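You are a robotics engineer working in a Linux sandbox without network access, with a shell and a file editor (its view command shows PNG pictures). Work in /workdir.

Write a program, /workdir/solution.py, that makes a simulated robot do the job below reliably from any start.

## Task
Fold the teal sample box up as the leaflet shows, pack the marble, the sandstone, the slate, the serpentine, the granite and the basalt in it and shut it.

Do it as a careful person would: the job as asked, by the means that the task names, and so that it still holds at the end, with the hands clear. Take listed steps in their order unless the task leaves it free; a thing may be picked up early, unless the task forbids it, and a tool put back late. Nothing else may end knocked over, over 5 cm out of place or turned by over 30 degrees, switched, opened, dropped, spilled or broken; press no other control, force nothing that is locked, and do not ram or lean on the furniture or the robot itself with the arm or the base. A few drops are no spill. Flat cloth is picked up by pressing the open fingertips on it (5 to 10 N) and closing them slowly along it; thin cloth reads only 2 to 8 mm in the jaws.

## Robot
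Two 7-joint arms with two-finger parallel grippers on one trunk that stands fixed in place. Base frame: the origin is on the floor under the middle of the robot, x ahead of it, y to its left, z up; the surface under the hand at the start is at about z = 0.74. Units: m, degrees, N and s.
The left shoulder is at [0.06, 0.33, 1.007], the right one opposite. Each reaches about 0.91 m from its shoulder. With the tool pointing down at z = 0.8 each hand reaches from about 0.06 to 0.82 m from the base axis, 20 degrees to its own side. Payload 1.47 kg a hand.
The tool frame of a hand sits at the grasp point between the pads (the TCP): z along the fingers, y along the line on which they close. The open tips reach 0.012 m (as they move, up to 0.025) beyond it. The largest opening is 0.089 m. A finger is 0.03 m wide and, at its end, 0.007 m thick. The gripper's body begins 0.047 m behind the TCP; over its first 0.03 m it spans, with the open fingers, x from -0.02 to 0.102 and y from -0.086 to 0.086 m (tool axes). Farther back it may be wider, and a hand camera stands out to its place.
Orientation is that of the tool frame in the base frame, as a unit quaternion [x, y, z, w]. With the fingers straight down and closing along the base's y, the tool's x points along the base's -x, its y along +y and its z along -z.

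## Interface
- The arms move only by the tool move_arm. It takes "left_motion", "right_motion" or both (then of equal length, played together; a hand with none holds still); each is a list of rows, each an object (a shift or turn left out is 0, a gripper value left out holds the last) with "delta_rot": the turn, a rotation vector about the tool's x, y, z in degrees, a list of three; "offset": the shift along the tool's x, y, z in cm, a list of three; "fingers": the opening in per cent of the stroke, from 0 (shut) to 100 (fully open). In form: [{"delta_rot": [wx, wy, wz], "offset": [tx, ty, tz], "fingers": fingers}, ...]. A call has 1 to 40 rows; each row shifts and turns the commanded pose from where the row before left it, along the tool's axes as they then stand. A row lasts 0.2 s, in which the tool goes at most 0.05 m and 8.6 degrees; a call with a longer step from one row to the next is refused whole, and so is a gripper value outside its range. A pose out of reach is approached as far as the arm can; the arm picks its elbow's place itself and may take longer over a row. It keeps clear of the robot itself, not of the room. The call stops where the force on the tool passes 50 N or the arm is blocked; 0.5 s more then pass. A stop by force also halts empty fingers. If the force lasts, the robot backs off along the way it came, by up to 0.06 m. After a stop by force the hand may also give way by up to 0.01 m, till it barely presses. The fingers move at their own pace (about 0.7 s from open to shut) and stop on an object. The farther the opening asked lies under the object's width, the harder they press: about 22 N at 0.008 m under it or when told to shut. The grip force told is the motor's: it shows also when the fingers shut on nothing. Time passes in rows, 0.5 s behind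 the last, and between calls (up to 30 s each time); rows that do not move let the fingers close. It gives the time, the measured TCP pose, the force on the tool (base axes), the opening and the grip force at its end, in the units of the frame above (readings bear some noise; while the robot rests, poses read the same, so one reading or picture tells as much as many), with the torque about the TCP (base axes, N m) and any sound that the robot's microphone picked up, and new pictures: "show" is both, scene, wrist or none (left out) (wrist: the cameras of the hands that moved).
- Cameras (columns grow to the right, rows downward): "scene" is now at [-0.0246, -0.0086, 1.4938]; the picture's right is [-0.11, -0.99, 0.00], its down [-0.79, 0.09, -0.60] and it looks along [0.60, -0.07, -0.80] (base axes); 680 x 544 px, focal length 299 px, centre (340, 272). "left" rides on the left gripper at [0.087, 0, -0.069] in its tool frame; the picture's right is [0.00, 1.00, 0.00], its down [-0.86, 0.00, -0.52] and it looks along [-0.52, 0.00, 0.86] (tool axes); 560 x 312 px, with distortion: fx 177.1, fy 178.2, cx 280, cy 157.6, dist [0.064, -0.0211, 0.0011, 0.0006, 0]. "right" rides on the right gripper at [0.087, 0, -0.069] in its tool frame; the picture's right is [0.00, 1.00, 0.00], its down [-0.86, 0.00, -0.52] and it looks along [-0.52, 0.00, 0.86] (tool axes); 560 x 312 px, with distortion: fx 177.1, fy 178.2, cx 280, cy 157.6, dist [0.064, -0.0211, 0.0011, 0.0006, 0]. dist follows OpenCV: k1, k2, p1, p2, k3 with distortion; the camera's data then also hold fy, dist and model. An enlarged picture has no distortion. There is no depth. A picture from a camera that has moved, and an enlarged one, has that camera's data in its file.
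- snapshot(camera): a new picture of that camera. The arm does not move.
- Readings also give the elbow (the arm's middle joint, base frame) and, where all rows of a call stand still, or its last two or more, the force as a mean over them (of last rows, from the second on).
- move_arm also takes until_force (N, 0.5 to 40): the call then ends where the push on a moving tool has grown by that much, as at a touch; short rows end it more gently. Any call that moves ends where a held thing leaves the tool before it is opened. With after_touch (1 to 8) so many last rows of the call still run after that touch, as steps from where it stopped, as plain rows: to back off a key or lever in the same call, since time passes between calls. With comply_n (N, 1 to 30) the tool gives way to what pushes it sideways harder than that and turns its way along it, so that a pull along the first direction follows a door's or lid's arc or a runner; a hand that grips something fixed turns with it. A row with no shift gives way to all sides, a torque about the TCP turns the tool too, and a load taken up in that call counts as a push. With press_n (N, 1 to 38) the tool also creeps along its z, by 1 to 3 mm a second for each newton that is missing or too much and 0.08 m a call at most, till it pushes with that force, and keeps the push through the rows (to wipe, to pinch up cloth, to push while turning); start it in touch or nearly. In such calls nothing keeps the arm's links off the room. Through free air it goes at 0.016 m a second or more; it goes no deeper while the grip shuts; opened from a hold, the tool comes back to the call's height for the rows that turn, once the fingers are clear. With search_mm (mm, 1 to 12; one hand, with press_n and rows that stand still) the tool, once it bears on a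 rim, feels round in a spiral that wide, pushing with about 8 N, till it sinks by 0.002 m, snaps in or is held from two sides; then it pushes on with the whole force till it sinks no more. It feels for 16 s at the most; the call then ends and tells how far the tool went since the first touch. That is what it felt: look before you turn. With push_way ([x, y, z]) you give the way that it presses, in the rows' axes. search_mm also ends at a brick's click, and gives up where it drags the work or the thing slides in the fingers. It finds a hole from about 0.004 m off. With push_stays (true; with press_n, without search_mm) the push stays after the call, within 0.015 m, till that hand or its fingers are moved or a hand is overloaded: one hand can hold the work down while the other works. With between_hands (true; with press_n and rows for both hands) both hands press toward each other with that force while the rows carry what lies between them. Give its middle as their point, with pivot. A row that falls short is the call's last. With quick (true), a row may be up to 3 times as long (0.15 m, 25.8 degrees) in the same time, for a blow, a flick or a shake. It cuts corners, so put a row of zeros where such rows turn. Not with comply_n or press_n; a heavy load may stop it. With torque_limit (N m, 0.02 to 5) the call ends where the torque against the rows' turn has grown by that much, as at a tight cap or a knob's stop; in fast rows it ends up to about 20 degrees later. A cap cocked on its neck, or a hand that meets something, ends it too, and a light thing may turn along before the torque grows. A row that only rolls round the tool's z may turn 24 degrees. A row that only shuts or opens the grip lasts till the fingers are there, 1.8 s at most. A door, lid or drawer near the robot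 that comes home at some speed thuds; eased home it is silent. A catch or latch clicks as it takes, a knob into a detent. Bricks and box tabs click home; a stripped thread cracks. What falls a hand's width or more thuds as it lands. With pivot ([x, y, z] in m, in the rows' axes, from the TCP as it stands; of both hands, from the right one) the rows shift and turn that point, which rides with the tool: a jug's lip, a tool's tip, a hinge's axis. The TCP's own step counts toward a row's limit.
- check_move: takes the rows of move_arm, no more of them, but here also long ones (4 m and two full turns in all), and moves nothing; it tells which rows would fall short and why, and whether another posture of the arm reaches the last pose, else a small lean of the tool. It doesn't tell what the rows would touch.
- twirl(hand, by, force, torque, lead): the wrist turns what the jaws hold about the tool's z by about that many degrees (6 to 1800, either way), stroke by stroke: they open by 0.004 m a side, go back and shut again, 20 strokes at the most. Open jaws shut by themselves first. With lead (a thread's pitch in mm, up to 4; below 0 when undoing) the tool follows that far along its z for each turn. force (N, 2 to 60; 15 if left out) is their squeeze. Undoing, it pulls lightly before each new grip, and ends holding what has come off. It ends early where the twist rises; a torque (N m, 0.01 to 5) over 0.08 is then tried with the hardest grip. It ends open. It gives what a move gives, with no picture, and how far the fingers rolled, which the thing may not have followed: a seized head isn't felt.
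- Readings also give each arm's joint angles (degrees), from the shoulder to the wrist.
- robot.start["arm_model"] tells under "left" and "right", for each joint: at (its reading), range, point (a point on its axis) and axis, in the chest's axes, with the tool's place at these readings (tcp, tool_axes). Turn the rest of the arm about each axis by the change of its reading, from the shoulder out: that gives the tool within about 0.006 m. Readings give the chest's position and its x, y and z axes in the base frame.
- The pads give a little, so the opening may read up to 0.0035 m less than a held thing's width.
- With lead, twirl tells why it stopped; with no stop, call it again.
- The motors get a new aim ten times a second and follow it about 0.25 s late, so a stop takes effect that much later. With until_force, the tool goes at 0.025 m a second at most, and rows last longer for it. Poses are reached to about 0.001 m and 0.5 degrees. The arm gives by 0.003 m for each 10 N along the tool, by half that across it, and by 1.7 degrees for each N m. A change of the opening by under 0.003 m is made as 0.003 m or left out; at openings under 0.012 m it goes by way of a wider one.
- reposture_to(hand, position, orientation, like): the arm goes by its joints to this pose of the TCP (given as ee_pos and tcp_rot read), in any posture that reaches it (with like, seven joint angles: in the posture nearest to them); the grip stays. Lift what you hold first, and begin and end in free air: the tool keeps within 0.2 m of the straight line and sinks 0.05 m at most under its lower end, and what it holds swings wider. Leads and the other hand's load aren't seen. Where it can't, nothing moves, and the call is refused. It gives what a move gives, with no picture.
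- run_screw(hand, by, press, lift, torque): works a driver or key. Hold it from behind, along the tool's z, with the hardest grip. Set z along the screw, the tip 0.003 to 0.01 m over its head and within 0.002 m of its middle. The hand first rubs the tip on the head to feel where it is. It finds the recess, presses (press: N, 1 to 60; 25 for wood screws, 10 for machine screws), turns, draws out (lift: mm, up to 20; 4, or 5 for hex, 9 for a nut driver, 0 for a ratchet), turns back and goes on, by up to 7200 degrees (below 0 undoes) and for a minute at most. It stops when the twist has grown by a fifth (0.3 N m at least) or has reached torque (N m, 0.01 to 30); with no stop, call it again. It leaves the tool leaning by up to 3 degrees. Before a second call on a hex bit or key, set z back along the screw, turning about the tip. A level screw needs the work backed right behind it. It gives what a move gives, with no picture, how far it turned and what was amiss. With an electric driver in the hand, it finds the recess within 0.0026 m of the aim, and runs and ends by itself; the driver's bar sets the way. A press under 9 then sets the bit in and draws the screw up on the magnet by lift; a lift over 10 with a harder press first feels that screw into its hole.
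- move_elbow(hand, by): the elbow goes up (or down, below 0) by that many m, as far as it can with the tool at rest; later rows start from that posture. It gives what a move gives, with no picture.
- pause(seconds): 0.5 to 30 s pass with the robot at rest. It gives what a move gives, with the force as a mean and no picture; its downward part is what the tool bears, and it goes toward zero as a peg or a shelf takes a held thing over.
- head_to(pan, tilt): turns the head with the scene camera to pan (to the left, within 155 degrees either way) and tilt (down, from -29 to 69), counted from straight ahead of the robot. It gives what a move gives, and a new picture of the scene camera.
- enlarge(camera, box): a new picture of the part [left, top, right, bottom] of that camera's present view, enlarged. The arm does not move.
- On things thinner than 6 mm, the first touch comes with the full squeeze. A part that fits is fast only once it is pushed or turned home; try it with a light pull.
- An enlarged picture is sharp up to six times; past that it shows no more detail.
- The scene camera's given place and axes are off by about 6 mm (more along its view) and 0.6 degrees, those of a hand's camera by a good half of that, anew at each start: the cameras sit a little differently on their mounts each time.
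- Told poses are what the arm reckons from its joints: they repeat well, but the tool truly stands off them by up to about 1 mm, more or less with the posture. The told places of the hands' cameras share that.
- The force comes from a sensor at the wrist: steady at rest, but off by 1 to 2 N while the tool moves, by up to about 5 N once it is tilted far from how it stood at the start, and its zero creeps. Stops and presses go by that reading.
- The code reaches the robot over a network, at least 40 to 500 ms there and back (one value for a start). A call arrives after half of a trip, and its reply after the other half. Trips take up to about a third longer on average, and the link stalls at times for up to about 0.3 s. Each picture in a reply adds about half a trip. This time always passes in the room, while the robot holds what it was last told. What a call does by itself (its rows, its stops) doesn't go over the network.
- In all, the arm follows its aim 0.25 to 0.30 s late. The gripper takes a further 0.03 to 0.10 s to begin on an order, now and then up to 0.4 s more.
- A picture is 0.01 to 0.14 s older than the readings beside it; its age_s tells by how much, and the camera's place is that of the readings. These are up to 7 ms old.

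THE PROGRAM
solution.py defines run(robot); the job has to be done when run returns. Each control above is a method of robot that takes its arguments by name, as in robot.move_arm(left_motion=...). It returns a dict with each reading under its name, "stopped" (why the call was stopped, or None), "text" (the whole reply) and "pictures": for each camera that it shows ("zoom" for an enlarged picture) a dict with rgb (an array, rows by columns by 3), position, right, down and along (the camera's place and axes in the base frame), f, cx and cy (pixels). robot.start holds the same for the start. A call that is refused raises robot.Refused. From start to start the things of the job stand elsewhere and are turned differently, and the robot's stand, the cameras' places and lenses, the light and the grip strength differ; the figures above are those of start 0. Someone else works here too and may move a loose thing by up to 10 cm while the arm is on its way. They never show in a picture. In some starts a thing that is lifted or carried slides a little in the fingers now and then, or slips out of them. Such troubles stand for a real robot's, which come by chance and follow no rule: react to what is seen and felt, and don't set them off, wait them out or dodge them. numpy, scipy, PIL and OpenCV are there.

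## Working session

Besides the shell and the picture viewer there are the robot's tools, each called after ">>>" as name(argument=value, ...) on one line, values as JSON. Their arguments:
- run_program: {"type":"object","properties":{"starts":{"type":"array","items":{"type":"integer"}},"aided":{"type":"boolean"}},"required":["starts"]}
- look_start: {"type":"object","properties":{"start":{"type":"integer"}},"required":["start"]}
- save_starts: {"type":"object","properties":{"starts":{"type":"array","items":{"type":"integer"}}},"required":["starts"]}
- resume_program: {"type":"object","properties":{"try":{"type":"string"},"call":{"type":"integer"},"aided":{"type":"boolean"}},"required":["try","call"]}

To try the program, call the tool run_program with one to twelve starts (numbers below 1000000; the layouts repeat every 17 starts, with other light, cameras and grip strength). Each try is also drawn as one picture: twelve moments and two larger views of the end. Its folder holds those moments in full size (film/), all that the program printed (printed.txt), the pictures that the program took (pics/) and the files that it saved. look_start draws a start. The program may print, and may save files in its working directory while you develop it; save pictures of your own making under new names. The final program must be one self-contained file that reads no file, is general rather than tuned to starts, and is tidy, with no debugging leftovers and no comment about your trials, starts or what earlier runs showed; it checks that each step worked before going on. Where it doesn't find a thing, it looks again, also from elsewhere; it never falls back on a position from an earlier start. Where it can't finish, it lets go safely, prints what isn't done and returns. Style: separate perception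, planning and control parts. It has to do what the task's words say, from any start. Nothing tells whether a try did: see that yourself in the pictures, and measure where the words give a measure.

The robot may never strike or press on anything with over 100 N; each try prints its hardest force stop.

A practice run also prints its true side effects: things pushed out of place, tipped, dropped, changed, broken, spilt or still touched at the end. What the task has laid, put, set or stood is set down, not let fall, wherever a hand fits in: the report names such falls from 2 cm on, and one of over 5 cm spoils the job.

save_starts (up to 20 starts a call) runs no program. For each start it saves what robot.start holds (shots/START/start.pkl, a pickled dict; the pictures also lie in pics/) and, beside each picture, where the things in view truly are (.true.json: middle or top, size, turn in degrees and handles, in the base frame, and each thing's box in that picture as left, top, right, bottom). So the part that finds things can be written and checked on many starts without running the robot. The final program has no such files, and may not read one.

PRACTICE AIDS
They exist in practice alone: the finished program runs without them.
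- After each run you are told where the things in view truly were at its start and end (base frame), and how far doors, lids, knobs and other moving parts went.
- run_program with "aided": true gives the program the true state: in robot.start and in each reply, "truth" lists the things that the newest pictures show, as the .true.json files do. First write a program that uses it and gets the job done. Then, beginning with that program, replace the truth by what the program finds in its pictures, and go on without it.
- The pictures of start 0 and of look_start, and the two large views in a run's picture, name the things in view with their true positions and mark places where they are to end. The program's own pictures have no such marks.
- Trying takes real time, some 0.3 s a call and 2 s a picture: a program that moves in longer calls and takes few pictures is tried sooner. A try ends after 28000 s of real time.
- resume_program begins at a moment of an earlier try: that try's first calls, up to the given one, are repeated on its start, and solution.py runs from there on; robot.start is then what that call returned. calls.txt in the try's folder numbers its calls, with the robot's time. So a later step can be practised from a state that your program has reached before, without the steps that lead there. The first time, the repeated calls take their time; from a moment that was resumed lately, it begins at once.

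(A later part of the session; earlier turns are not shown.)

>>> run_program(starts=[1039,5025,5011,5053,5045,5029,5031,5048,5037])

```text
start 1039: the program ran to its end; ended at 955 s after 450 calls; force stops 0; side effects: none; picture: runs/086_start1039/film.png
truly, at the start (base frame, m): teal sample box middle [0.507, 0.028, 0.741], turned -85.0 degrees; marble middle [0.475, 0.372, 0.75], turned -152.0 degrees; teal sample box inside top [0.508, 0.028, 0.743], turned -85.0 degrees; sandstone middle [0.598, -0.197, 0.75], turned 48.0 degrees; slate middle [0.421, -0.238, 0.75], turned -178.0 degrees; serpentine middle [0.575, 0.303, 0.75], turned -68.0 degrees; granite middle [0.406, 0.227, 0.75], turned -142.0 degrees; basalt middle [0.37, -0.324, 0.75], turned 112.0 degrees; teal sample box right side middle [0.52, -0.109, 0.741], turned to 0.0 degrees (shut 90.0, open 0.0); teal sample box right front ear middle [0.427, -0.117, 0.741], turned to -0.0 degrees (shut 90.0, open 0.0); teal sample box right back ear middle [0.611, -0.1, 0.741], turned to 0.0 degrees (shut 90.0, open 0.0); teal sample box left front ear middle [0.402, 0.156, 0.741], turned to -0.0 degrees (shut 90.0, open 0.0); teal sample box left side middle [0.494, 0.165, 0.741], turned to 0.0 degrees (shut 90.0, open 0.0); teal sample box front wall middle [0.415, 0.019, 0.741], turned to -0.0 degrees (shut 90.0, open 0.0); teal sample box left back ear middle [0.585, 0.173, 0.741], turned to 0.0 degrees (shut 90.0, open 0.0); teal sample box wall top middle [0.386, 0.017, 0.741], turned to -0.0 degrees (shut 90.0, open 0.0)
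truly, at the end (base frame, m): teal sample box middle [0.471, -0.03, 0.741], turned -90.0 degrees; marble middle [0.498, 0.031, 0.753], turned -90.0 degrees; teal sample box inside top [0.473, -0.03, 0.743], turned -90.0 degrees; sandstone middle [0.5, -0.092, 0.753], turned 90.0 degrees; slate middle [0.449, -0.092, 0.753], turned 91.0 degrees; serpentine middle [0.451, 0.031, 0.753], turned -89.0 degrees; granite middle [0.446, -0.032, 0.753], turned 90.0 degrees; teal sample box right lid wing middle [0.473, -0.138, 0.774], turned to 87.8 degrees (shut 90.0, open 0.0); teal sample box right side middle [0.472, -0.142, 0.767], turned to 89.2 degrees (shut 90.0, open 0.0); teal sample box right front ear middle [0.408, -0.113, 0.767], turned to 89.6 degrees (shut 90.0, open 0.0)
truly, parts that move: teal sample box right side turns from 90 (shut) to 0 (open) degrees: 0 at the start, 0 to 147.2 on the way, 89.2 at the end; teal sample box right front ear turns from 90 (shut) to 0 (open) degrees: -0 at the start, -29.2 to 160.1 on the way, 89.6 at the end; teal sample box right back ear turns from 90 (shut) to 0 (open) degrees: 0 at the start, -29.2 to 160.3 on the way, 90.6 at the end; teal sample box left front ear turns from 90 (shut) to 0 (open) degrees: -0 at the start, -32.7 to 162.4 on the way, 89.6 at the end; teal sample box left side turns from 90 (shut) to 0 (open) degrees: 0 at the start, 0 to 148 on the way, 89.9 at the end; teal sample box front wall turns from 90 (shut) to 0 (open) degrees: -0 at the start, -0 to 90.8 on the way, 89.4 at the end; teal sample box left back ear turns from 90 (shut) to 0 (open) degrees: 0 at the start, -32.6 to 162.7 on the way, 91.1 at the end; teal sample box wall top turns from 90 (shut) to 0 (open) degrees: -0 at the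 start, -0 to 98.4 on the way, 88.7 at the end
DONE [450] LOOK (468.3,-30.1,740.2,0.4) sup0.41 fw=92 wt=84 iw=93 bw=90 lid=90 tf=68 ls=91 lfe=92 lbe=94 lw=85 rs=88 rfe=90 rbe=92 rw=73

start 5025: the program ran to its end; ended at 951 s after 467 calls; force stops 0; side effects: none; picture: runs/086_start5025/film.png
truly, at the start (base frame, m): teal sample box middle [0.573, -0.006, 0.741], turned -93.0 degrees; marble middle [0.453, 0.228, 0.75], turned 84.0 degrees; teal sample box inside top [0.575, -0.006, 0.743], turned -93.0 degrees; sandstone middle [0.628, -0.248, 0.75], turned -113.0 degrees; slate middle [0.462, -0.376, 0.75], turned -156.0 degrees; serpentine middle [0.696, 0.191, 0.75], turned 54.0 degrees; granite middle [0.621, 0.291, 0.75], turned -174.0 degrees; basalt middle [0.503, -0.243, 0.75], turned 60.0 degrees; teal sample box right side middle [0.567, -0.143, 0.741], turned to 0.0 degrees (shut 90.0, open 0.0); teal sample box right back ear middle [0.659, -0.147, 0.741], turned to 0.0 degrees (shut 90.0, open 0.0); teal sample box right front ear middle [0.474, -0.138, 0.741], turned to -0.0 degrees (shut 90.0, open 0.0); teal sample box right lid wing middle [0.749, -0.14, 0.741], turned to 0.0 degrees (shut 90.0, open 0.0); teal sample box back wall middle [0.665, -0.01, 0.741], turned to -0.0 degrees (shut 90.0, open 0.0); teal sample box front wall middle [0.481, -0.001, 0.741], turned to -0.0 degrees (shut 90.0, open 0.0); teal sample box left front ear middle [0.487, 0.135, 0.741], turned to -0.0 degrees (shut 90.0, open 0.0); teal sample box wall top middle [0.452, 0.0, 0.741], turned to -0.0 degrees (shut 90.0, open 0.0)
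truly, at the end (base frame, m): teal sample box middle [0.473, -0.032, 0.741], turned -90.0 degrees; marble middle [0.499, 0.029, 0.753], turned 90.0 degrees; teal sample box inside top [0.475, -0.031, 0.743], turned -90.0 degrees; sandstone middle [0.501, -0.093, 0.753], turned -90.0 degrees; slate middle [0.451, -0.094, 0.753], turned -89.0 degrees; serpentine middle [0.451, 0.029, 0.753], turned 91.0 degrees; granite middle [0.444, -0.031, 0.753], turned 90.0 degrees; teal sample box right side middle [0.474, -0.143, 0.767], turned to 89.5 degrees (shut 90.0, open 0.0); teal sample box right lid wing middle [0.477, -0.139, 0.774], turned to 87.9 degrees (shut 90.0, open 0.0); teal sample box right front ear middle [0.41, -0.114, 0.767], turned to 89.6 degrees (shut 90.0, open 0.0)
truly, parts that move: teal sample box right side turns from 90 (shut) to 0 (open) degrees: 0 at the start, 0 to 148 on the way, 89.5 at the end; teal sample box right back ear turns from 90 (shut) to 0 (open) degrees: 0 at the start, -32.8 to 159.5 on the way, 89.5 at the end; teal sample box right front ear turns from 90 (shut) to 0 (open) degrees: -0 at the start, -32.9 to 162.7 on the way, 89.6 at the end; teal sample box right lid wing turns from 90 (shut) to 0 (open) degrees: 0 at the start, 0 to 99.7 on the way, 87.9 at the end; teal sample box back wall turns from 90 (shut) to 0 (open) degrees: -0 at the start, -1.2 to 88.7 on the way, 88.7 at the end; teal sample box front wall turns from 90 (shut) to 0 (open) degrees: -0 at the start, -0 to 90.9 on the way, 89.4 at the end; teal sample box left front ear turns from 90 (shut) to 0 (open) degrees: -0 at the start, -31.4 to 162.7 on the way, 89.6 at the end; teal sample box wall top turns from 90 (shut) to 0 (open) degrees: -0 at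 the start, -0 to 98.2 on the way, 87.8 at the end
DONE [467] LOOK (473.0,-34.6,740.0,0.5) sup0.38 fw=90 wt=84 iw=93 bw=91 lid=90 tf=89 ls=91 lfe=92 lbe=93 lw=85 rs=91 rfe=90 rbe=92 rw=88

start 5011: the program ran to its end; ended at 1014 s after 498 calls; force stops 0; side effects: none; picture: runs/086_start5011/film.png
truly, at the start (base frame, m): teal sample box middle [0.515, 0.058, 0.741], turned -84.0 degrees; marble middle [0.424, 0.327, 0.75], turned -15.0 degrees; teal sample box inside top [0.517, 0.058, 0.743], turned -84.0 degrees; sandstone middle [0.824, -0.178, 0.75], turned 90.0 degrees; slate middle [0.532, -0.205, 0.75], turned 9.0 degrees; serpentine middle [0.628, 0.412, 0.75], turned 5.0 degrees; granite middle [0.547, 0.36, 0.75], turned 32.0 degrees; basalt middle [0.638, -0.15, 0.75], turned -177.0 degrees; teal sample box right front ear middle [0.436, -0.088, 0.741], turned to -0.0 degrees (shut 90.0, open 0.0); teal sample box right side middle [0.528, -0.079, 0.741], turned to 0.0 degrees (shut 90.0, open 0.0); teal sample box left front ear middle [0.41, 0.185, 0.741], turned to -0.0 degrees (shut 90.0, open 0.0); teal sample box left side middle [0.502, 0.194, 0.741], turned to 0.0 degrees (shut 90.0, open 0.0); teal sample box right back ear middle [0.62, -0.07, 0.741], turned to 0.0 degrees (shut 90.0, open 0.0); teal sample box front wall middle [0.423, 0.049, 0.741], turned to -0.0 degrees (shut 90.0, open 0.0); teal sample box wall top middle [0.394, 0.046, 0.741], turned to -0.0 degrees (shut 90.0, open 0.0); teal sample box inner wall middle [0.366, 0.043, 0.741], turned to -0.0 degrees (shut 90.0, open 0.0)
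truly, at the end (base frame, m): teal sample box middle [0.472, -0.03, 0.741], turned -91.0 degrees; marble middle [0.501, 0.031, 0.753], turned -91.0 degrees; teal sample box inside top [0.474, -0.03, 0.743], turned -91.0 degrees; sandstone middle [0.499, -0.091, 0.753], turned 89.0 degrees; slate middle [0.45, -0.09, 0.753], turned -91.0 degrees; serpentine middle [0.454, 0.032, 0.753], turned -91.0 degrees; granite middle [0.444, -0.027, 0.753], turned -91.0 degrees; teal sample box right side middle [0.471, -0.141, 0.767], turned to 89.6 degrees (shut 90.0, open 0.0); teal sample box right lid wing middle [0.473, -0.137, 0.773], turned to 87.9 degrees (shut 90.0, open 0.0); teal sample box right front ear middle [0.408, -0.111, 0.767], turned to 89.6 degrees (shut 90.0, open 0.0)
truly, parts that move: teal sample box right front ear turns from 90 (shut) to 0 (open) degrees: -0 at the start, -30.6 to 160.9 on the way, 89.6 at the end; teal sample box right side turns from 90 (shut) to 0 (open) degrees: 0 at the start, 0 to 147.5 on the way, 89.6 at the end; teal sample box left front ear turns from 90 (shut) to 0 (open) degrees: -0 at the start, -35.1 to 160.9 on the way, 89.6 at the end; teal sample box left side turns from 90 (shut) to 0 (open) degrees: 0 at the start, 0 to 148.5 on the way, 89.9 at the end; teal sample box right back ear turns from 90 (shut) to 0 (open) degrees: 0 at the start, -30.6 to 160.9 on the way, 89.6 at the end; teal sample box front wall turns from 90 (shut) to 0 (open) degrees: -0 at the start, -0 to 90.9 on the way, 89.4 at the end; teal sample box wall top turns from 90 (shut) to 0 (open) degrees: -0 at the start, -0 to 98.3 on the way, 88 at the end; teal sample box inner wall turns from 90 (shut) to 0 (open) degrees: -0 at the start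, -0 to 108.3 on the way, 91.2 at the end
DONE [498] LOOK (474.4,-32.4,740.1,-0.7) sup0.20 fw=88 wt=84 iw=93 bw=93 lid=89 tf=68 ls=92 lfe=91 lbe=92 lw=85 rs=90 rfe=91 rbe=92 rw=73

start 5053: the program ran to its end; ended at 970 s after 467 calls; force stops 0; side effects: none; picture: runs/086_start5053/film.png
truly, at the start (base frame, m): teal sample box middle [0.52, 0.127, 0.741], turned -64.0 degrees; marble middle [0.473, 0.357, 0.75], turned -5.0 degrees; teal sample box inside top [0.522, 0.127, 0.743], turned -64.0 degrees; sandstone middle [0.456, -0.129, 0.75], turned -152.0 degrees; slate middle [0.551, -0.194, 0.75], turned 69.0 degrees; serpentine middle [0.737, 0.396, 0.75], turned -96.0 degrees; granite middle [0.46, 0.433, 0.75], turned -173.0 degrees; basalt middle [0.65, -0.212, 0.75], turned 98.0 degrees; teal sample box left side middle [0.461, 0.25, 0.741], turned to 0.0 degrees (shut 90.0, open 0.0); teal sample box left back ear middle [0.544, 0.29, 0.741], turned to 0.0 degrees (shut 90.0, open 0.0); teal sample box left front ear middle [0.378, 0.21, 0.741], turned to -0.0 degrees (shut 90.0, open 0.0); teal sample box right front ear middle [0.496, -0.037, 0.741], turned to -0.0 degrees (shut 90.0, open 0.0); teal sample box left lid wing middle [0.63, 0.319, 0.741], turned to 0.0 degrees (shut 90.0, open 0.0); teal sample box right side middle [0.58, 0.003, 0.741], turned to 0.0 degrees (shut 90.0, open 0.0); teal sample box inner wall middle [0.386, 0.062, 0.741], turned to -0.0 degrees (shut 90.0, open 0.0); teal sample box wall top middle [0.411, 0.074, 0.741], turned to -0.0 degrees (shut 90.0, open 0.0)
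truly, at the end (base frame, m): teal sample box middle [0.466, -0.028, 0.741], turned -89.0 degrees; marble middle [0.493, 0.034, 0.753], turned -89.0 degrees; teal sample box inside top [0.468, -0.028, 0.743], turned -89.0 degrees; sandstone middle [0.491, -0.089, 0.753], turned -90.0 degrees; slate middle [0.446, -0.089, 0.753], turned 90.0 degrees; serpentine middle [0.443, 0.034, 0.753], turned -90.0 degrees; granite middle [0.439, -0.028, 0.753], turned 91.0 degrees; teal sample box right lid wing middle [0.468, -0.135, 0.775], turned to 87.8 degrees (shut 90.0, open 0.0); teal sample box right side middle [0.467, -0.14, 0.767], turned to 89.2 degrees (shut 90.0, open 0.0); teal sample box right front ear middle [0.403, -0.111, 0.767], turned to 89.6 degrees (shut 90.0, open 0.0)
truly, parts that move: teal sample box left side turns from 90 (shut) to 0 (open) degrees: 0 at the start, 0 to 149 on the way, 89.9 at the end; teal sample box left back ear turns from 90 (shut) to 0 (open) degrees: 0 at the start, -36.9 to 160.5 on the way, 90.1 at the end; teal sample box left front ear turns from 90 (shut) to 0 (open) degrees: -0 at the start, -37 to 160.6 on the way, 89.6 at the end; teal sample box right front ear turns from 90 (shut) to 0 (open) degrees: -0 at the start, -27.9 to 161.9 on the way, 89.6 at the end; teal sample box left lid wing turns from 90 (shut) to 0 (open) degrees: 0 at the start, -0.2 to 98.9 on the way, 88 at the end; teal sample box right side turns from 90 (shut) to 0 (open) degrees: 0 at the start, 0 to 146.6 on the way, 89.2 at the end; teal sample box inner wall turns from 90 (shut) to 0 (open) degrees: -0 at the start, -0 to 109 on the way, 92.2 at the end; teal sample box wall top turns from 90 (shut) to 0 (open) degrees: -0 at the start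, -0 to 97.7 on the way, 87 at the end
DONE [467] LOOK (467.1,-28.3,739.9,0.5) sup0.56 fw=88 wt=84 iw=93 bw=93 lid=86 tf=89 ls=90 lfe=91 lbe=92 lw=88 rs=89 rfe=92 rbe=91 rw=88

start 5045: the program ran to its end; ended at 1153 s after 469 calls; force stops 0; side effects: none; picture: runs/086_start5045/film.png
truly, at the start (base frame, m): teal sample box middle [0.515, 0.058, 0.741], turned -84.0 degrees; marble middle [0.424, 0.327, 0.75], turned -15.0 degrees; teal sample box inside top [0.517, 0.058, 0.743], turned -84.0 degrees; sandstone middle [0.824, -0.178, 0.75], turned 90.0 degrees; slate middle [0.532, -0.204, 0.75], turned 9.0 degrees; serpentine middle [0.628, 0.412, 0.75], turned 5.0 degrees; granite middle [0.547, 0.361, 0.75], turned 32.0 degrees; basalt middle [0.639, -0.15, 0.75], turned -177.0 degrees; teal sample box right front ear middle [0.436, -0.088, 0.741], turned to -0.0 degrees (shut 90.0, open 0.0); teal sample box left front ear middle [0.41, 0.185, 0.741], turned to -0.0 degrees (shut 90.0, open 0.0); teal sample box right side middle [0.528, -0.079, 0.741], turned to 0.0 degrees (shut 90.0, open 0.0); teal sample box left side middle [0.502, 0.194, 0.741], turned to 0.0 degrees (shut 90.0, open 0.0); teal sample box front wall middle [0.423, 0.049, 0.741], turned to -0.0 degrees (shut 90.0, open 0.0); teal sample box wall top middle [0.394, 0.046, 0.741], turned to -0.0 degrees (shut 90.0, open 0.0); teal sample box right back ear middle [0.62, -0.07, 0.741], turned to 0.0 degrees (shut 90.0, open 0.0); teal sample box inner wall middle [0.366, 0.043, 0.741], turned to -0.0 degrees (shut 90.0, open 0.0)
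truly, at the end (base frame, m): teal sample box middle [0.474, -0.028, 0.741], turned -91.0 degrees; marble middle [0.502, 0.033, 0.753], turned -90.0 degrees; teal sample box inside top [0.476, -0.028, 0.743], turned -91.0 degrees; sandstone middle [0.499, -0.089, 0.753], turned 90.0 degrees; slate middle [0.452, -0.089, 0.753], turned -90.0 degrees; serpentine middle [0.454, 0.032, 0.753], turned -90.0 degrees; granite middle [0.445, -0.028, 0.753], turned -91.0 degrees; teal sample box right side middle [0.473, -0.14, 0.767], turned to 89.5 degrees (shut 90.0, open 0.0); teal sample box right lid wing middle [0.476, -0.136, 0.773], turned to 87.9 degrees (shut 90.0, open 0.0); teal sample box right front ear middle [0.41, -0.11, 0.767], turned to 89.6 degrees (shut 90.0, open 0.0)
truly, parts that move: teal sample box right front ear turns from 90 (shut) to 0 (open) degrees: -0 at the start, -31.7 to 160.4 on the way, 89.6 at the end; teal sample box left front ear turns from 90 (shut) to 0 (open) degrees: -0 at the start, -28.9 to 161.6 on the way, 89.6 at the end; teal sample box right side turns from 90 (shut) to 0 (open) degrees: 0 at the start, 0 to 147.7 on the way, 89.5 at the end; teal sample box left side turns from 90 (shut) to 0 (open) degrees: 0 at the start, 0 to 147.1 on the way, 89.9 at the end; teal sample box front wall turns from 90 (shut) to 0 (open) degrees: -0 at the start, -0 to 90.8 on the way, 89.4 at the end; teal sample box wall top turns from 90 (shut) to 0 (open) degrees: -0 at the start, -0 to 98.6 on the way, 88.8 at the end; teal sample box right back ear turns from 90 (shut) to 0 (open) degrees: 0 at the start, -31.7 to 160.7 on the way, 89.5 at the end; teal sample box inner wall turns from 90 (shut) to 0 (open) degrees: -0 at the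 start, -0 to 108.8 on the way, 90.4 at the end
DONE [469] LOOK (478.0,-28.2,739.6,-0.4) sup0.49 fw=88 wt=84 iw=93 bw=90 lid=90 tf=89 ls=91 lfe=92 lbe=93 lw=88 rs=89 rfe=91 rbe=93 rw=88

start 5029: the program ran to its end; ended at 896 s after 447 calls; force stops 0; side effects: none; picture: runs/086_start5029/film.png
truly, at the start (base frame, m): teal sample box middle [0.48, -0.045, 0.741], turned -81.0 degrees; marble middle [0.491, 0.333, 0.75], turned 82.0 degrees; teal sample box inside top [0.482, -0.045, 0.743], turned -81.0 degrees; sandstone middle [0.416, -0.307, 0.75], turned 111.0 degrees; slate middle [0.633, -0.259, 0.75], turned -29.0 degrees; serpentine middle [0.558, 0.216, 0.75], turned -15.0 degrees; granite middle [0.412, 0.203, 0.75], turned -13.0 degrees; basalt middle [0.333, -0.255, 0.75], turned 124.0 degrees; teal sample box left back ear middle [0.549, 0.105, 0.741], turned to 0.0 degrees (shut 90.0, open 0.0); teal sample box left side middle [0.459, 0.091, 0.741], turned to 0.0 degrees (shut 90.0, open 0.0); teal sample box left lid wing middle [0.641, 0.108, 0.741], turned to 0.0 degrees (shut 90.0, open 0.0); teal sample box left front ear middle [0.367, 0.076, 0.741], turned to -0.0 degrees (shut 90.0, open 0.0); teal sample box right front ear middle [0.41, -0.195, 0.741], turned to -0.0 degrees (shut 90.0, open 0.0); teal sample box right side middle [0.502, -0.18, 0.741], turned to 0.0 degrees (shut 90.0, open 0.0); teal sample box front wall middle [0.389, -0.059, 0.741], turned to -0.0 degrees (shut 90.0, open 0.0); teal sample box back wall middle [0.571, -0.03, 0.741], turned to -0.0 degrees (shut 90.0, open 0.0)
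truly, at the end (base frame, m): teal sample box middle [0.472, -0.029, 0.741], turned -90.0 degrees; marble middle [0.499, 0.032, 0.753], turned 90.0 degrees; teal sample box inside top [0.473, -0.029, 0.743], turned -90.0 degrees; sandstone middle [0.499, -0.09, 0.753], turned 91.0 degrees; slate middle [0.449, -0.09, 0.753], turned -90.0 degrees; serpentine middle [0.453, 0.032, 0.753], turned -89.0 degrees; granite middle [0.446, -0.03, 0.753], turned -89.0 degrees; basalt middle [0.502, -0.027, 0.753], turned 90.0 degrees; teal sample box right side middle [0.472, -0.14, 0.767], turned to 89.8 degrees (shut 90.0, open 0.0); teal sample box right lid wing middle [0.474, -0.136, 0.774], turned to 87.9 degrees (shut 90.0, open 0.0); teal sample box right front ear middle [0.409, -0.111, 0.767], turned to 89.6 degrees (shut 90.0, open 0.0)
truly, parts that move: teal sample box left back ear turns from 90 (shut) to 0 (open) degrees: 0 at the start, -33.1 to 160.5 on the way, 90.1 at the end; teal sample box left side turns from 90 (shut) to 0 (open) degrees: 0 at the start, 0 to 148.1 on the way, 89.9 at the end; teal sample box left lid wing turns from 90 (shut) to 0 (open) degrees: 0 at the start, 0 to 99.7 on the way, 88 at the end; teal sample box left front ear turns from 90 (shut) to 0 (open) degrees: -0 at the start, -33.1 to 159.8 on the way, 89.6 at the end; teal sample box right front ear turns from 90 (shut) to 0 (open) degrees: -0 at the start, -37.4 to 159.7 on the way, 89.6 at the end; teal sample box right side turns from 90 (shut) to 0 (open) degrees: 0 at the start, 0 to 149.1 on the way, 89.8 at the end; teal sample box front wall turns from 90 (shut) to 0 (open) degrees: -0 at the start, -0 to 90.9 on the way, 89.4 at the end; teal sample box back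 wall turns from 90 (shut) to 0 (open) degrees: -0 at the start, -1.2 to 90.2 on the way, 90.2 at the end
DONE [447] LOOK (470.9,-29.0,739.9,0.4) sup0.58 fw=90 wt=84 iw=93 bw=91 lid=89 tf=89 ls=91 lfe=90 lbe=92 lw=88 rs=91 rfe=90 rbe=92 rw=88

start 5031: the program ran to its end; ended at 1019 s after 447 calls; force stops 0; side effects: none; picture: runs/086_start5031/film.png
truly, at the start (base frame, m): teal sample box middle [0.442, -0.01, 0.741], turned -90.0 degrees; marble middle [0.394, 0.269, 0.75], turned 0.0 degrees; teal sample box inside top [0.444, -0.01, 0.743], turned -90.0 degrees; sandstone middle [0.713, -0.221, 0.75], turned -168.0 degrees; slate middle [0.626, -0.343, 0.75], turned -116.0 degrees; serpentine middle [0.66, 0.198, 0.75], turned -76.0 degrees; granite middle [0.51, 0.232, 0.75], turned -142.0 degrees; basalt middle [0.519, -0.364, 0.75], turned -151.0 degrees; teal sample box left side middle [0.441, 0.127, 0.741], turned to 0.0 degrees (shut 90.0, open 0.0); teal sample box left back ear middle [0.533, 0.127, 0.741], turned to 0.0 degrees (shut 90.0, open 0.0); teal sample box left front ear middle [0.349, 0.126, 0.741], turned to -0.0 degrees (shut 90.0, open 0.0); teal sample box right back ear middle [0.535, -0.147, 0.741], turned to 0.0 degrees (shut 90.0, open 0.0); teal sample box right lid wing middle [0.625, -0.135, 0.741], turned to 0.0 degrees (shut 90.0, open 0.0); teal sample box left lid wing middle [0.623, 0.117, 0.741], turned to 0.0 degrees (shut 90.0, open 0.0); teal sample box right side middle [0.443, -0.147, 0.741], turned to 0.0 degrees (shut 90.0, open 0.0); teal sample box back wall middle [0.534, -0.01, 0.741], turned to -0.0 degrees (shut 90.0, open 0.0)
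truly, at the end (base frame, m): teal sample box middle [0.457, -0.03, 0.741], turned -90.0 degrees; marble middle [0.486, 0.03, 0.753], turned -90.0 degrees; teal sample box inside top [0.458, -0.03, 0.743], turned -90.0 degrees; sandstone middle [0.484, -0.092, 0.753], turned -90.0 degrees; slate middle [0.437, -0.091, 0.753], turned -90.0 degrees; serpentine middle [0.435, 0.029, 0.753], turned 90.0 degrees; granite middle [0.43, -0.029, 0.753], turned 90.0 degrees; teal sample box right lid wing middle [0.458, -0.138, 0.774], turned to 87.9 degrees (shut 90.0, open 0.0); teal sample box right side middle [0.457, -0.142, 0.767], turned to 89.8 degrees (shut 90.0, open 0.0); teal sample box right front ear middle [0.393, -0.113, 0.767], turned to 89.6 degrees (shut 90.0, open 0.0)
truly, parts that move: teal sample box left side turns from 90 (shut) to 0 (open) degrees: 0 at the start, 0 to 148.5 on the way, 89.9 at the end; teal sample box left back ear turns from 90 (shut) to 0 (open) degrees: 0 at the start, -35 to 159.5 on the way, 91.3 at the end; teal sample box left front ear turns from 90 (shut) to 0 (open) degrees: -0 at the start, -35 to 161.6 on the way, 89.6 at the end; teal sample box right back ear turns from 90 (shut) to 0 (open) degrees: 0 at the start, -40.6 to 161.2 on the way, 91.7 at the end; teal sample box right lid wing turns from 90 (shut) to 0 (open) degrees: 0 at the start, 0 to 99.9 on the way, 87.9 at the end; teal sample box left lid wing turns from 90 (shut) to 0 (open) degrees: 0 at the start, -0.1 to 99.5 on the way, 88 at the end; teal sample box right side turns from 90 (shut) to 0 (open) degrees: 0 at the start, 0 to 149.9 on the way, 89.8 at the end; teal sample box back wall turns from 90 (shut) to 0 (open) degrees: -0 at the start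, -1.2 to 90.5 on the way, 90.5 at the end
DONE [447] LOOK (456.1,-32.4,739.9,0.1) sup0.24 fw=91 wt=84 iw=93 bw=91 lid=89 tf=89 ls=91 lfe=92 lbe=92 lw=88 rs=91 rfe=92 rbe=94 rw=88

start 5048: the program ran to its end; ended at 1020 s after 449 calls; force stops 0; side effects: none; picture: runs/086_start5048/film.png
truly, at the start (base frame, m): teal sample box middle [0.442, -0.01, 0.741], turned -90.0 degrees; marble middle [0.394, 0.269, 0.75], turned 0.0 degrees; teal sample box inside top [0.444, -0.01, 0.743], turned -90.0 degrees; sandstone middle [0.713, -0.221, 0.75], turned -168.0 degrees; slate middle [0.626, -0.343, 0.75], turned -116.0 degrees; serpentine middle [0.66, 0.198, 0.75], turned -76.0 degrees; granite middle [0.51, 0.231, 0.75], turned -142.0 degrees; basalt middle [0.519, -0.364, 0.75], turned -151.0 degrees; teal sample box left back ear middle [0.533, 0.127, 0.741], turned to 0.0 degrees (shut 90.0, open 0.0); teal sample box left side middle [0.441, 0.127, 0.741], turned to 0.0 degrees (shut 90.0, open 0.0); teal sample box right side middle [0.443, -0.147, 0.741], turned to 0.0 degrees (shut 90.0, open 0.0); teal sample box right back ear middle [0.534, -0.147, 0.741], turned to 0.0 degrees (shut 90.0, open 0.0); teal sample box left lid wing middle [0.624, 0.117, 0.741], turned to 0.0 degrees (shut 90.0, open 0.0); teal sample box left front ear middle [0.349, 0.126, 0.741], turned to -0.0 degrees (shut 90.0, open 0.0); teal sample box right front ear middle [0.35, -0.148, 0.741], turned to -0.0 degrees (shut 90.0, open 0.0); teal sample box right lid wing middle [0.625, -0.135, 0.741], turned to 0.0 degrees (shut 90.0, open 0.0)
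truly, at the end (base frame, m): teal sample box middle [0.461, -0.028, 0.741], turned -91.0 degrees; marble middle [0.49, 0.032, 0.753], turned -91.0 degrees; teal sample box inside top [0.463, -0.028, 0.743], turned -91.0 degrees; sandstone middle [0.488, -0.089, 0.753], turned -91.0 degrees; slate middle [0.438, -0.089, 0.753], turned -91.0 degrees; serpentine middle [0.444, 0.031, 0.753], turned -91.0 degrees; granite middle [0.436, -0.027, 0.753], turned 89.0 degrees; teal sample box right side middle [0.459, -0.14, 0.767], turned to 89.8 degrees (shut 90.0, open 0.0); teal sample box right lid wing middle [0.462, -0.136, 0.774], turned to 87.9 degrees (shut 90.0, open 0.0); teal sample box right front ear middle [0.396, -0.109, 0.767], turned to 89.6 degrees (shut 90.0, open 0.0)
truly, parts that move: teal sample box left back ear turns from 90 (shut) to 0 (open) degrees: 0 at the start, -41.4 to 159.2 on the way, 89.5 at the end; teal sample box left side turns from 90 (shut) to 0 (open) degrees: 0 at the start, 0 to 150 on the way, 90.3 at the end; teal sample box right side turns from 90 (shut) to 0 (open) degrees: 0 at the start, 0 to 150 on the way, 89.8 at the end; teal sample box right back ear turns from 90 (shut) to 0 (open) degrees: 0 at the start, -41.3 to 159.8 on the way, 89.5 at the end; teal sample box left lid wing turns from 90 (shut) to 0 (open) degrees: 0 at the start, 0 to 100.1 on the way, 88 at the end; teal sample box left front ear turns from 90 (shut) to 0 (open) degrees: -0 at the start, -41.4 to 159.6 on the way, 89.6 at the end; teal sample box right front ear turns from 90 (shut) to 0 (open) degrees: -0 at the start, -41.3 to 162.2 on the way, 89.6 at the end; teal sample box right lid wing turns from 90 (shut) to 0 (open) degrees: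 0 at the start, 0 to 99.8 on the way, 87.9 at the end
DONE [449] LOOK (461.6,-28.2,739.7,-1.0) sup0.75 fw=90 wt=84 iw=93 bw=89 lid=92 tf=89 ls=91 lfe=90 lbe=92 lw=82 rs=91 rfe=92 rbe=92 rw=88

start 5037: the program ran to its end; ended at 956 s after 448 calls; force stops 0; side effects: none; picture: runs/086_start5037/film.png
truly, at the start (base frame, m): teal sample box middle [0.577, -0.031, 0.741], turned -85.0 degrees; marble middle [0.621, 0.371, 0.75], turned 104.0 degrees; teal sample box inside top [0.579, -0.031, 0.743], turned -85.0 degrees; sandstone middle [0.682, -0.272, 0.75], turned -116.0 degrees; slate middle [0.516, -0.277, 0.75], turned 147.0 degrees; serpentine middle [0.71, 0.227, 0.75], turned 115.0 degrees; granite middle [0.561, 0.187, 0.75], turned 156.0 degrees; basalt middle [0.548, -0.365, 0.75], turned -101.0 degrees; teal sample box right front ear middle [0.497, -0.175, 0.741], turned to -0.0 degrees (shut 90.0, open 0.0); teal sample box right side middle [0.589, -0.167, 0.741], turned to 0.0 degrees (shut 90.0, open 0.0); teal sample box wall top middle [0.456, -0.041, 0.741], turned to -0.0 degrees (shut 90.0, open 0.0); teal sample box inner wall middle [0.428, -0.044, 0.741], turned to -0.0 degrees (shut 90.0, open 0.0); teal sample box front wall middle [0.485, -0.039, 0.741], turned to -0.0 degrees (shut 90.0, open 0.0); teal sample box left front ear middle [0.473, 0.098, 0.741], turned to -0.0 degrees (shut 90.0, open 0.0); teal sample box right back ear middle [0.68, -0.159, 0.741], turned to 0.0 degrees (shut 90.0, open 0.0); teal sample box left side middle [0.565, 0.106, 0.741], turned to 0.0 degrees (shut 90.0, open 0.0)
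truly, at the end (base frame, m): teal sample box middle [0.504, -0.061, 0.741], turned -90.0 degrees; marble middle [0.532, 0.0, 0.753], turned 91.0 degrees; teal sample box inside top [0.506, -0.061, 0.743], turned -90.0 degrees; sandstone middle [0.532, -0.122, 0.753], turned -90.0 degrees; slate middle [0.482, -0.122, 0.753], turned 90.0 degrees; serpentine middle [0.483, -0.001, 0.753], turned 90.0 degrees; granite middle [0.475, -0.059, 0.753], turned 90.0 degrees; teal sample box right lid wing middle [0.506, -0.169, 0.774], turned to 87.8 degrees (shut 90.0, open 0.0); teal sample box right side middle [0.505, -0.173, 0.767], turned to 89.2 degrees (shut 90.0, open 0.0); teal sample box right front ear middle [0.441, -0.144, 0.767], turned to 89.6 degrees (shut 90.0, open 0.0)
truly, parts that move: teal sample box right front ear turns from 90 (shut) to 0 (open) degrees: -0 at the start, -27.9 to 161.4 on the way, 89.6 at the end; teal sample box right side turns from 90 (shut) to 0 (open) degrees: 0 at the start, 0 to 146.6 on the way, 89.2 at the end; teal sample box wall top turns from 90 (shut) to 0 (open) degrees: -0 at the start, -0 to 96.5 on the way, 86.8 at the end; teal sample box inner wall turns from 90 (shut) to 0 (open) degrees: -0 at the start, -0 to 108.7 on the way, 92.4 at the end; teal sample box front wall turns from 90 (shut) to 0 (open) degrees: -0 at the start, -0 to 91.1 on the way, 89.4 at the end; teal sample box left front ear turns from 90 (shut) to 0 (open) degrees: -0 at the start, -43.2 to 160.5 on the way, 89.6 at the end; teal sample box right back ear turns from 90 (shut) to 0 (open) degrees: 0 at the start, -27.9 to 161.8 on the way, 91.4 at the end; teal sample box left side turns from 90 (shut) to 0 (open) degrees: 0 at the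 start, 0 to 150.5 on the way, 89.9 at the end
DONE [448] LOOK (501.6,-61.6,739.9,0.6) sup0.34 fw=92 wt=84 iw=93 bw=90 lid=91 tf=89 ls=91 lfe=91 lbe=94 lw=88 rs=91 rfe=91 rbe=94 rw=88
```

View /workdir/runs/086_start5053/film.png

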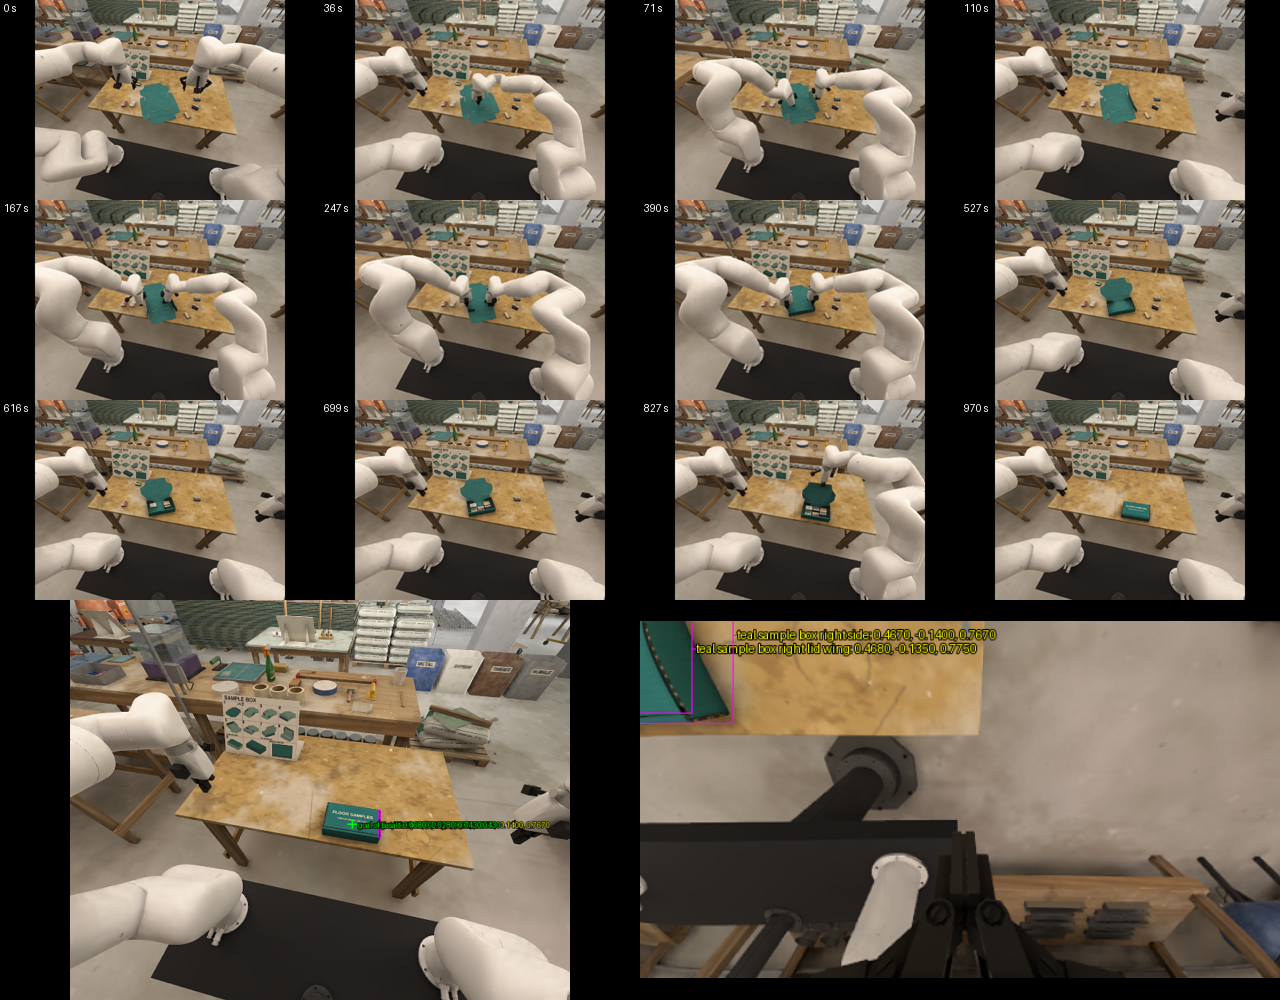

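```bash
cd /workdir; for r in runs/086_*; do echo $r; grep -E "STONES" $r/log.txt | head -1; grep -E "noted basa|CHECK lid" $r/log.txt | tail -3 | cut -c1-150; done; cat src/e_control.py
```

```text
runs/086_start1039
[29] STONES slat[ 420.7 -239. ] basa[ 370.5 -325. ] gran[404.4 227.5] sand[ 597.6 -198.2] serp[573.1 303. ] marb[473.3 373.3]
[353] CHECK noted basa[458.5  20.4] [55. 40. 20.] [29.4  0.6  3. ] 89 True [None, None]
[425] CHECK lid back wall=89.9>89.0/None lid=66.9>68.5/None tuck flap=66.7>66.7/None [-1.8  1.4  0. ]
[447] CHECK lid back wall=91.6>90.0/None lid=88.2>90.1/None tuck flap=68.0>68.0/None [-3.2  0.9  0. ]
runs/086_start5011
[30] STONES slat[ 531.5 -205.5] serp[630.2 412.4] basa[ 638.4 -151.1] gran[548.7 361.4] sand[ 822.8 -179.4] marb[425.8 327.7]
[402] CHECK noted basa[489.8  55.2] [55. 40. 20.] [28.7 -1.   3. ] -90 True [None, None]
[472] CHECK lid back wall=91.0>93.1/None lid=65.3>64.7/None tuck flap=66.2>66.2/None [ 1.2 -2.4  0. ]
[495] CHECK lid back wall=90.3>93.0/None lid=90.8>89.0/None tuck flap=67.5>67.5/None [ 0.8 -2.7  0. ]
runs/086_start5025
[29] STONES slat[ 462.6 -378. ] basa[ 505.  -244.6] serp[697.  190.6] marb[454.4 227.7] sand[ 628.  -250.1] gran[621. 291.]
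[372] CHECK noted basa[480.4  -9.8] [55. 40. 20.] [28.   0.7  3. ] -90 True [None, None]
[442] CHECK lid back wall=89.4>91.4/None lid=67.5>67.6/None tuck flap=65.8>65.8/None [-0.5 -1.9  0. ]
[464] CHECK lid back wall=89.6>91.3/None lid=96.4>89.6/None tuck flap=89.0>89.0/None [-1.2 -2.1  0. ]
runs/086_start5029
[29] STONES basa[ 334.1 -256.5] slat[ 633.  -260.2] sand[ 417.1 -308.1] serp[557.2 216.5] gran[410.8 203.5] marb[490.2 334. ]
[352] CHECK noted basa[453.1 -55.2] [55. 40. 20.] [30.2  0.5  3. ] -89 True [None, None]
[422] CHECK lid back wall=91.1>90.7/None lid=64.6>65.6/None tuck flap=65.9>65.9/None [-1.2 -0.1  0. ]
[444] CHECK lid back wall=90.8>91.2/None lid=96.4>89.5/None tuck flap=89.0>89.0/None [-1.4  0.2  0. ]
runs/086_start5031
[29] STONES slat[ 626.1 -344. ] basa[ 519.2 -365. ] serp[660.9 198.5] sand[ 712.6 -221.8] marb[394.7 269. ] gran[510.3 232.5]
[352] CHECK noted basa[428.2 -18.5] [55. 40. 20.] [27.3 -0.7  3. ] -90 True [None, None]
[422] CHECK lid back wall=91.6>90.6/None lid=65.4>68.0/None tuck flap=59.0>59.0/None [-2.7 -1.7  0. ]
[444] CHECK lid back wall=91.1>91.3/None lid=89.5>88.9/None tuck flap=89.0>89.0/None [-1.9 -1.7  0. ]
runs/086_start5037
[29] STONES slat[ 516.7 -277.7] basa[ 548.1 -366.3] gran[561.2 188.4] serp[711.5 227.2] marb[622.7 372.4] sand[ 682.5 -272.3]
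[353] CHECK noted basa[536.2 -33.1] [55. 40. 20.] [27.9  2.7  3. ] -89 True [None, None]
[423] CHECK lid back wall=91.2>89.7/None lid=66.8>68.5/None tuck flap=66.7>66.7/None [-2.7  0.1  0. ]
[445] CHECK lid back wall=91.1>89.6/None lid=96.4>90.7/None tuck flap=89.0>89.0/None [-3.5 -0.4  0. ]
runs/086_start5045
[29] STONES slat[ 532.8 -205.2] basa[ 639.  -150.4] serp[628.5 412.9] gran[547.3 361.4] marb[424.6 326.7] sand[ 824.  -177.7]
[372] CHECK noted basa[493.3  57.6] [55. 40. 20.] [28.7 -1.4  3. ] -90 True [None, None]
[444] CHECK lid back wall=90.9>92.0/None lid=65.9>65.3/None tuck flap=66.1>66.1/None [ 2.5 -0.2  0. ]
[466] CHECK lid back wall=89.5>90.3/None lid=83.9>90.5/None tuck flap=89.0>89.0/None [2.3 0.3 0. ]
runs/086_start5048
[29] STONES slat[ 625.9 -343.7] basa[ 519.2 -365. ] sand[ 712.1 -221.5] serp[660.3 198.6] marb[394. 269.] gran[509.3 232.4]
[352] CHECK noted basa[433.5 -14.3] [55. 40. 20.] [32.3 -1.   3. ] 89 True [None, None]
[423] CHECK lid back wall=88.3>88.8/None lid=66.8>67.1/None tuck flap=66.1>66.1/None [ 0.9 -0.3  0. ]
[446] CHECK lid back wall=89.2>88.6/None lid=96.4>91.6/None tuck flap=89.0>89.0/None [-0.2  0.5  0. ]
runs/086_start5053
[29] STONES slat[ 550.4 -195.3] sand[ 455.1 -130. ] basa[ 649.4 -213.4] serp[738.  394.6] gran[461.1 433.2] marb[474.  357.2]
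[372] CHECK noted basa[516.6 118.9] [55. 40. 20.] [29.1  1.3  3. ] -90 True [None, None]
[442] CHECK lid back wall=91.1>93.3/None lid=64.6>64.4/None tuck flap=67.0>67.0/None [-0.5 -2.2  0. ]
[464] CHECK lid back wall=90.5>93.2/None lid=90.1>86.3/None tuck flap=89.0>89.0/None [ 1.3 -0.6  0. ]

# ======================================================================================================================
# Control
# ======================================================================================================================


class Arms:
    """Moves the hands through poses, and remembers the way that they came so that they can back out along it."""

    POSTURE = [5, -25, -10, 130, -5, 70, -15]

    def __init__(self, robot):
        self.robot = robot
        self.reading = robot.start
        self.aim = {s: self.pose(s)._replace(opening=None) for s in HAND}
        self.parked = set()
        self.trail = []
        self.clicks = 0

    def pose(self, s):
        return Pose(np.array(self.reading[HAND[s] + "_ee_pos"]) * 1000,
                    Rotation.from_quat(self.reading[HAND[s] + "_tcp_rot"]).as_matrix(), self.gap(s))

    def gap(self, s):
        return self.reading[HAND[s] + "_finger_gap"] * 1000

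    def force(self, s):
        return np.array(self.reading[HAND[s] + "_contact_force"])

    def tip(self, s, frame, x=0):
        pose = self.pose(s)
        return frame.local(pose.place + pose.axes @ (x, 0, tip_depth(pose.opening)))

    def resync(self, s):
        self.aim[s] = self.pose(s)._replace(opening=self.aim[s].opening)

    def call(self, control, **arguments):
        try:
            self.reading = getattr(self.robot, control)(**arguments)
        except self.robot.Refused as refusal:
            raise Trouble(f"the robot refused: {refusal}") from None
        self.clicks += sum(line.count("click") for line in self.reading["text"].splitlines() if "heard" in line)

    def wait(self, seconds):
        self.call("pause", seconds=seconds)

    def legs(self, paths, step, twist):
        """Cuts the hands' paths into common legs of at most one row each."""
        legs, now = [], {s: self.aim[s] for s in paths}
        for goals in (dict(zip(paths, poses)) for poses in zip(*paths.values())):
            count = max(1, *(int(np.ceil(max(np.linalg.norm(goal.place - now[s].place) / step,
                                             angle_between(now[s].axes, goal.axes) / twist) - 1e-6))
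                             for s, goal in goals.items()))
            legs += [{s: between(now[s], goal, k / count) for s, goal in goals.items()} for k in range(1, count + 1)]
            now = goals
        return legs

    def rows(self, s, poses):
        rows = []
        for last, pose in zip([self.aim[s]] + poses, poses):
            rows.append({"offset": ((pose.place - last.place) @ last.axes / 10).tolist(),
                         "delta_rot": Rotation.from_matrix(last.axes.T @ pose.axes).as_rotvec(degrees=True).tolist()})
            if pose.opening != last.opening:
                rows[-1]["fingers"] = float(np.clip(pose.opening / FULL_GAP * 100, 0, 100))
        return rows

    def play(self, legs, **options):
        """Plays legs in one call. Tells how many of them ran, why it stopped, and by how many mm a pose fell short."""
        before = {s: self.aim[s]._replace(opening=self.rest_opening(s)) for s in legs[0]}
        motions = {HAND[s] + "_motion": self.rows(s, [leg[s] for leg in legs]) for s in before}
        self.call("move_arm", **motions, **options)
        stopped = self.reading["stopped"] or ""
        missed = re.findall(r"row (\d+):[^)]*short by ([\d.]+) m", self.reading["text"])
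        ended_at = re.findall(r"row (\d+)", stopped)[:1] + [row for row, _ in missed]
        done = min([len(legs), *map(int, ended_at)])
        self.trail += ([before] + legs)[:done]
        self.aim.update(legs[done - 1])
        if stopped or missed or "press_n" in options:
            for s in before:
                self.resync(s)
        return done, stopped, max((1000 * float(lack) + 0.1 for _, lack in missed), default=0)

    def move_together(self, paths, step=45, twist=8, holding=False, slack=8, **options):
        """Plays the hands' paths, of equal length, together. Tells whether a touch that was asked for ended them."""
        self.parked -= set(paths)
        legs, hitches = self.legs(paths, step, twist), 0
        while legs:
            done, stopped, short = self.play(legs[:40], **options)
            if "as was asked" in stopped:
                return True
            lost = "held thing left" in stopped
            if lost and holding:
                self.trail = []
            if stopped and (holding or not lost):
                for s in paths:
                    self.aim[s] = self.aim[s]._replace(opening=None)
                raise Trouble(stopped)
            hitches += bool(stopped or short)
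            if short > slack or hitches > 12:
                raise Trouble("a pose lies out of reach")
            rest = legs[done - bool(stopped):]
            legs = self.legs({s: [leg[s] for leg in rest] for s in paths}, step, twist)
        return False

    def move(self, s, path, step=45, twist=8, **options):
        return self.move_together({s: path}, step, twist, **options)

    def press(self, s, newtons, way, path, **options):
        """Follows the path while pushing that way (base axes)."""
        self.move(s, path, press_n=newtons, push_way=(way @ self.pose(s).axes).tolist(), **options)

    def bear(self, s, newtons, way, rows=8):
        """Pushes that way on the spot, and keeps the push till the hand moves again."""
        self.press(s, newtons, way, [self.aim[s]] * rows, push_stays=True)

    def open(self, s, gap):
        self.move(s, [self.aim[s]._replace(opening=gap)] * 3)

    def rise(self, s, level):
        """Straight up till the fingertips are at that level; ends any push."""
        self.resync(s)
        self.move(s, [lifted(self.aim[s], level)])
        self.resync(s)

    def approach(self, poses, level):
        """Brings the hands over these poses, not lower than the level, and down to them."""
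        self.move_together({s: [lifted(pose, level), pose] for s, pose in poses.items()})

    def descend(self, paths):
        """Goes slowly where nothing should be in the way, and no farther if something is."""
        if self.move_together(paths, 5, until_force=10):
            raise Trouble("the fingers came down on something")

    def pinch(self, paths, widest):
        """Plays paths that end with the fingers shut on card."""
        self.move_together(paths, 4)
        if any(self.gap(s) > 5 for s in paths):
            self.wait(1.5)
        if not all(1.2 < self.gap(s) < widest for s in paths):
            raise Trouble("the card is not in the fingers")

    def back_out(self):
        """Goes back the way that the hands came, which also undoes their grips."""
        trail, self.trail = self.trail[::-1], []
        for _, legs in itertools.groupby(trail, key=sorted):
            legs = list(legs)
            with suppress(Trouble):
                self.move_together({s: [leg[s] for leg in legs] for s in legs[0]}, slack=np.inf)

    def park(self, level):
        """Lifts the hands to the level and takes them out of the scene camera's view of the work."""
        for s in set(HAND) - self.parked:
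            with suppress(Trouble):
                self.move(s, [lifted(self.aim[s], level)._replace(opening=self.rest_opening(s))], slack=np.inf)
        for s in set(HAND) - self.parked:
            with suppress(Trouble):
                self.move(s, [lifted(park_pose(s), level)], slack=np.inf)
            self.reposture(s)
        self.trail = []

    def rest_opening(self, s):
        return self.gap(s) if self.aim[s].opening is None else self.aim[s].opening

    def reposture(self, s):
        pose = park_pose(s)
        self.call("reposture_to", hand=HAND[s], position=(pose.place / 1000).tolist(),
                  orientation=Rotation.from_matrix(pose.axes).as_quat().tolist(), like=self.POSTURE)
        self.aim[s] = pose._replace(opening=self.aim[s].opening)
        self.parked.add(s)
```

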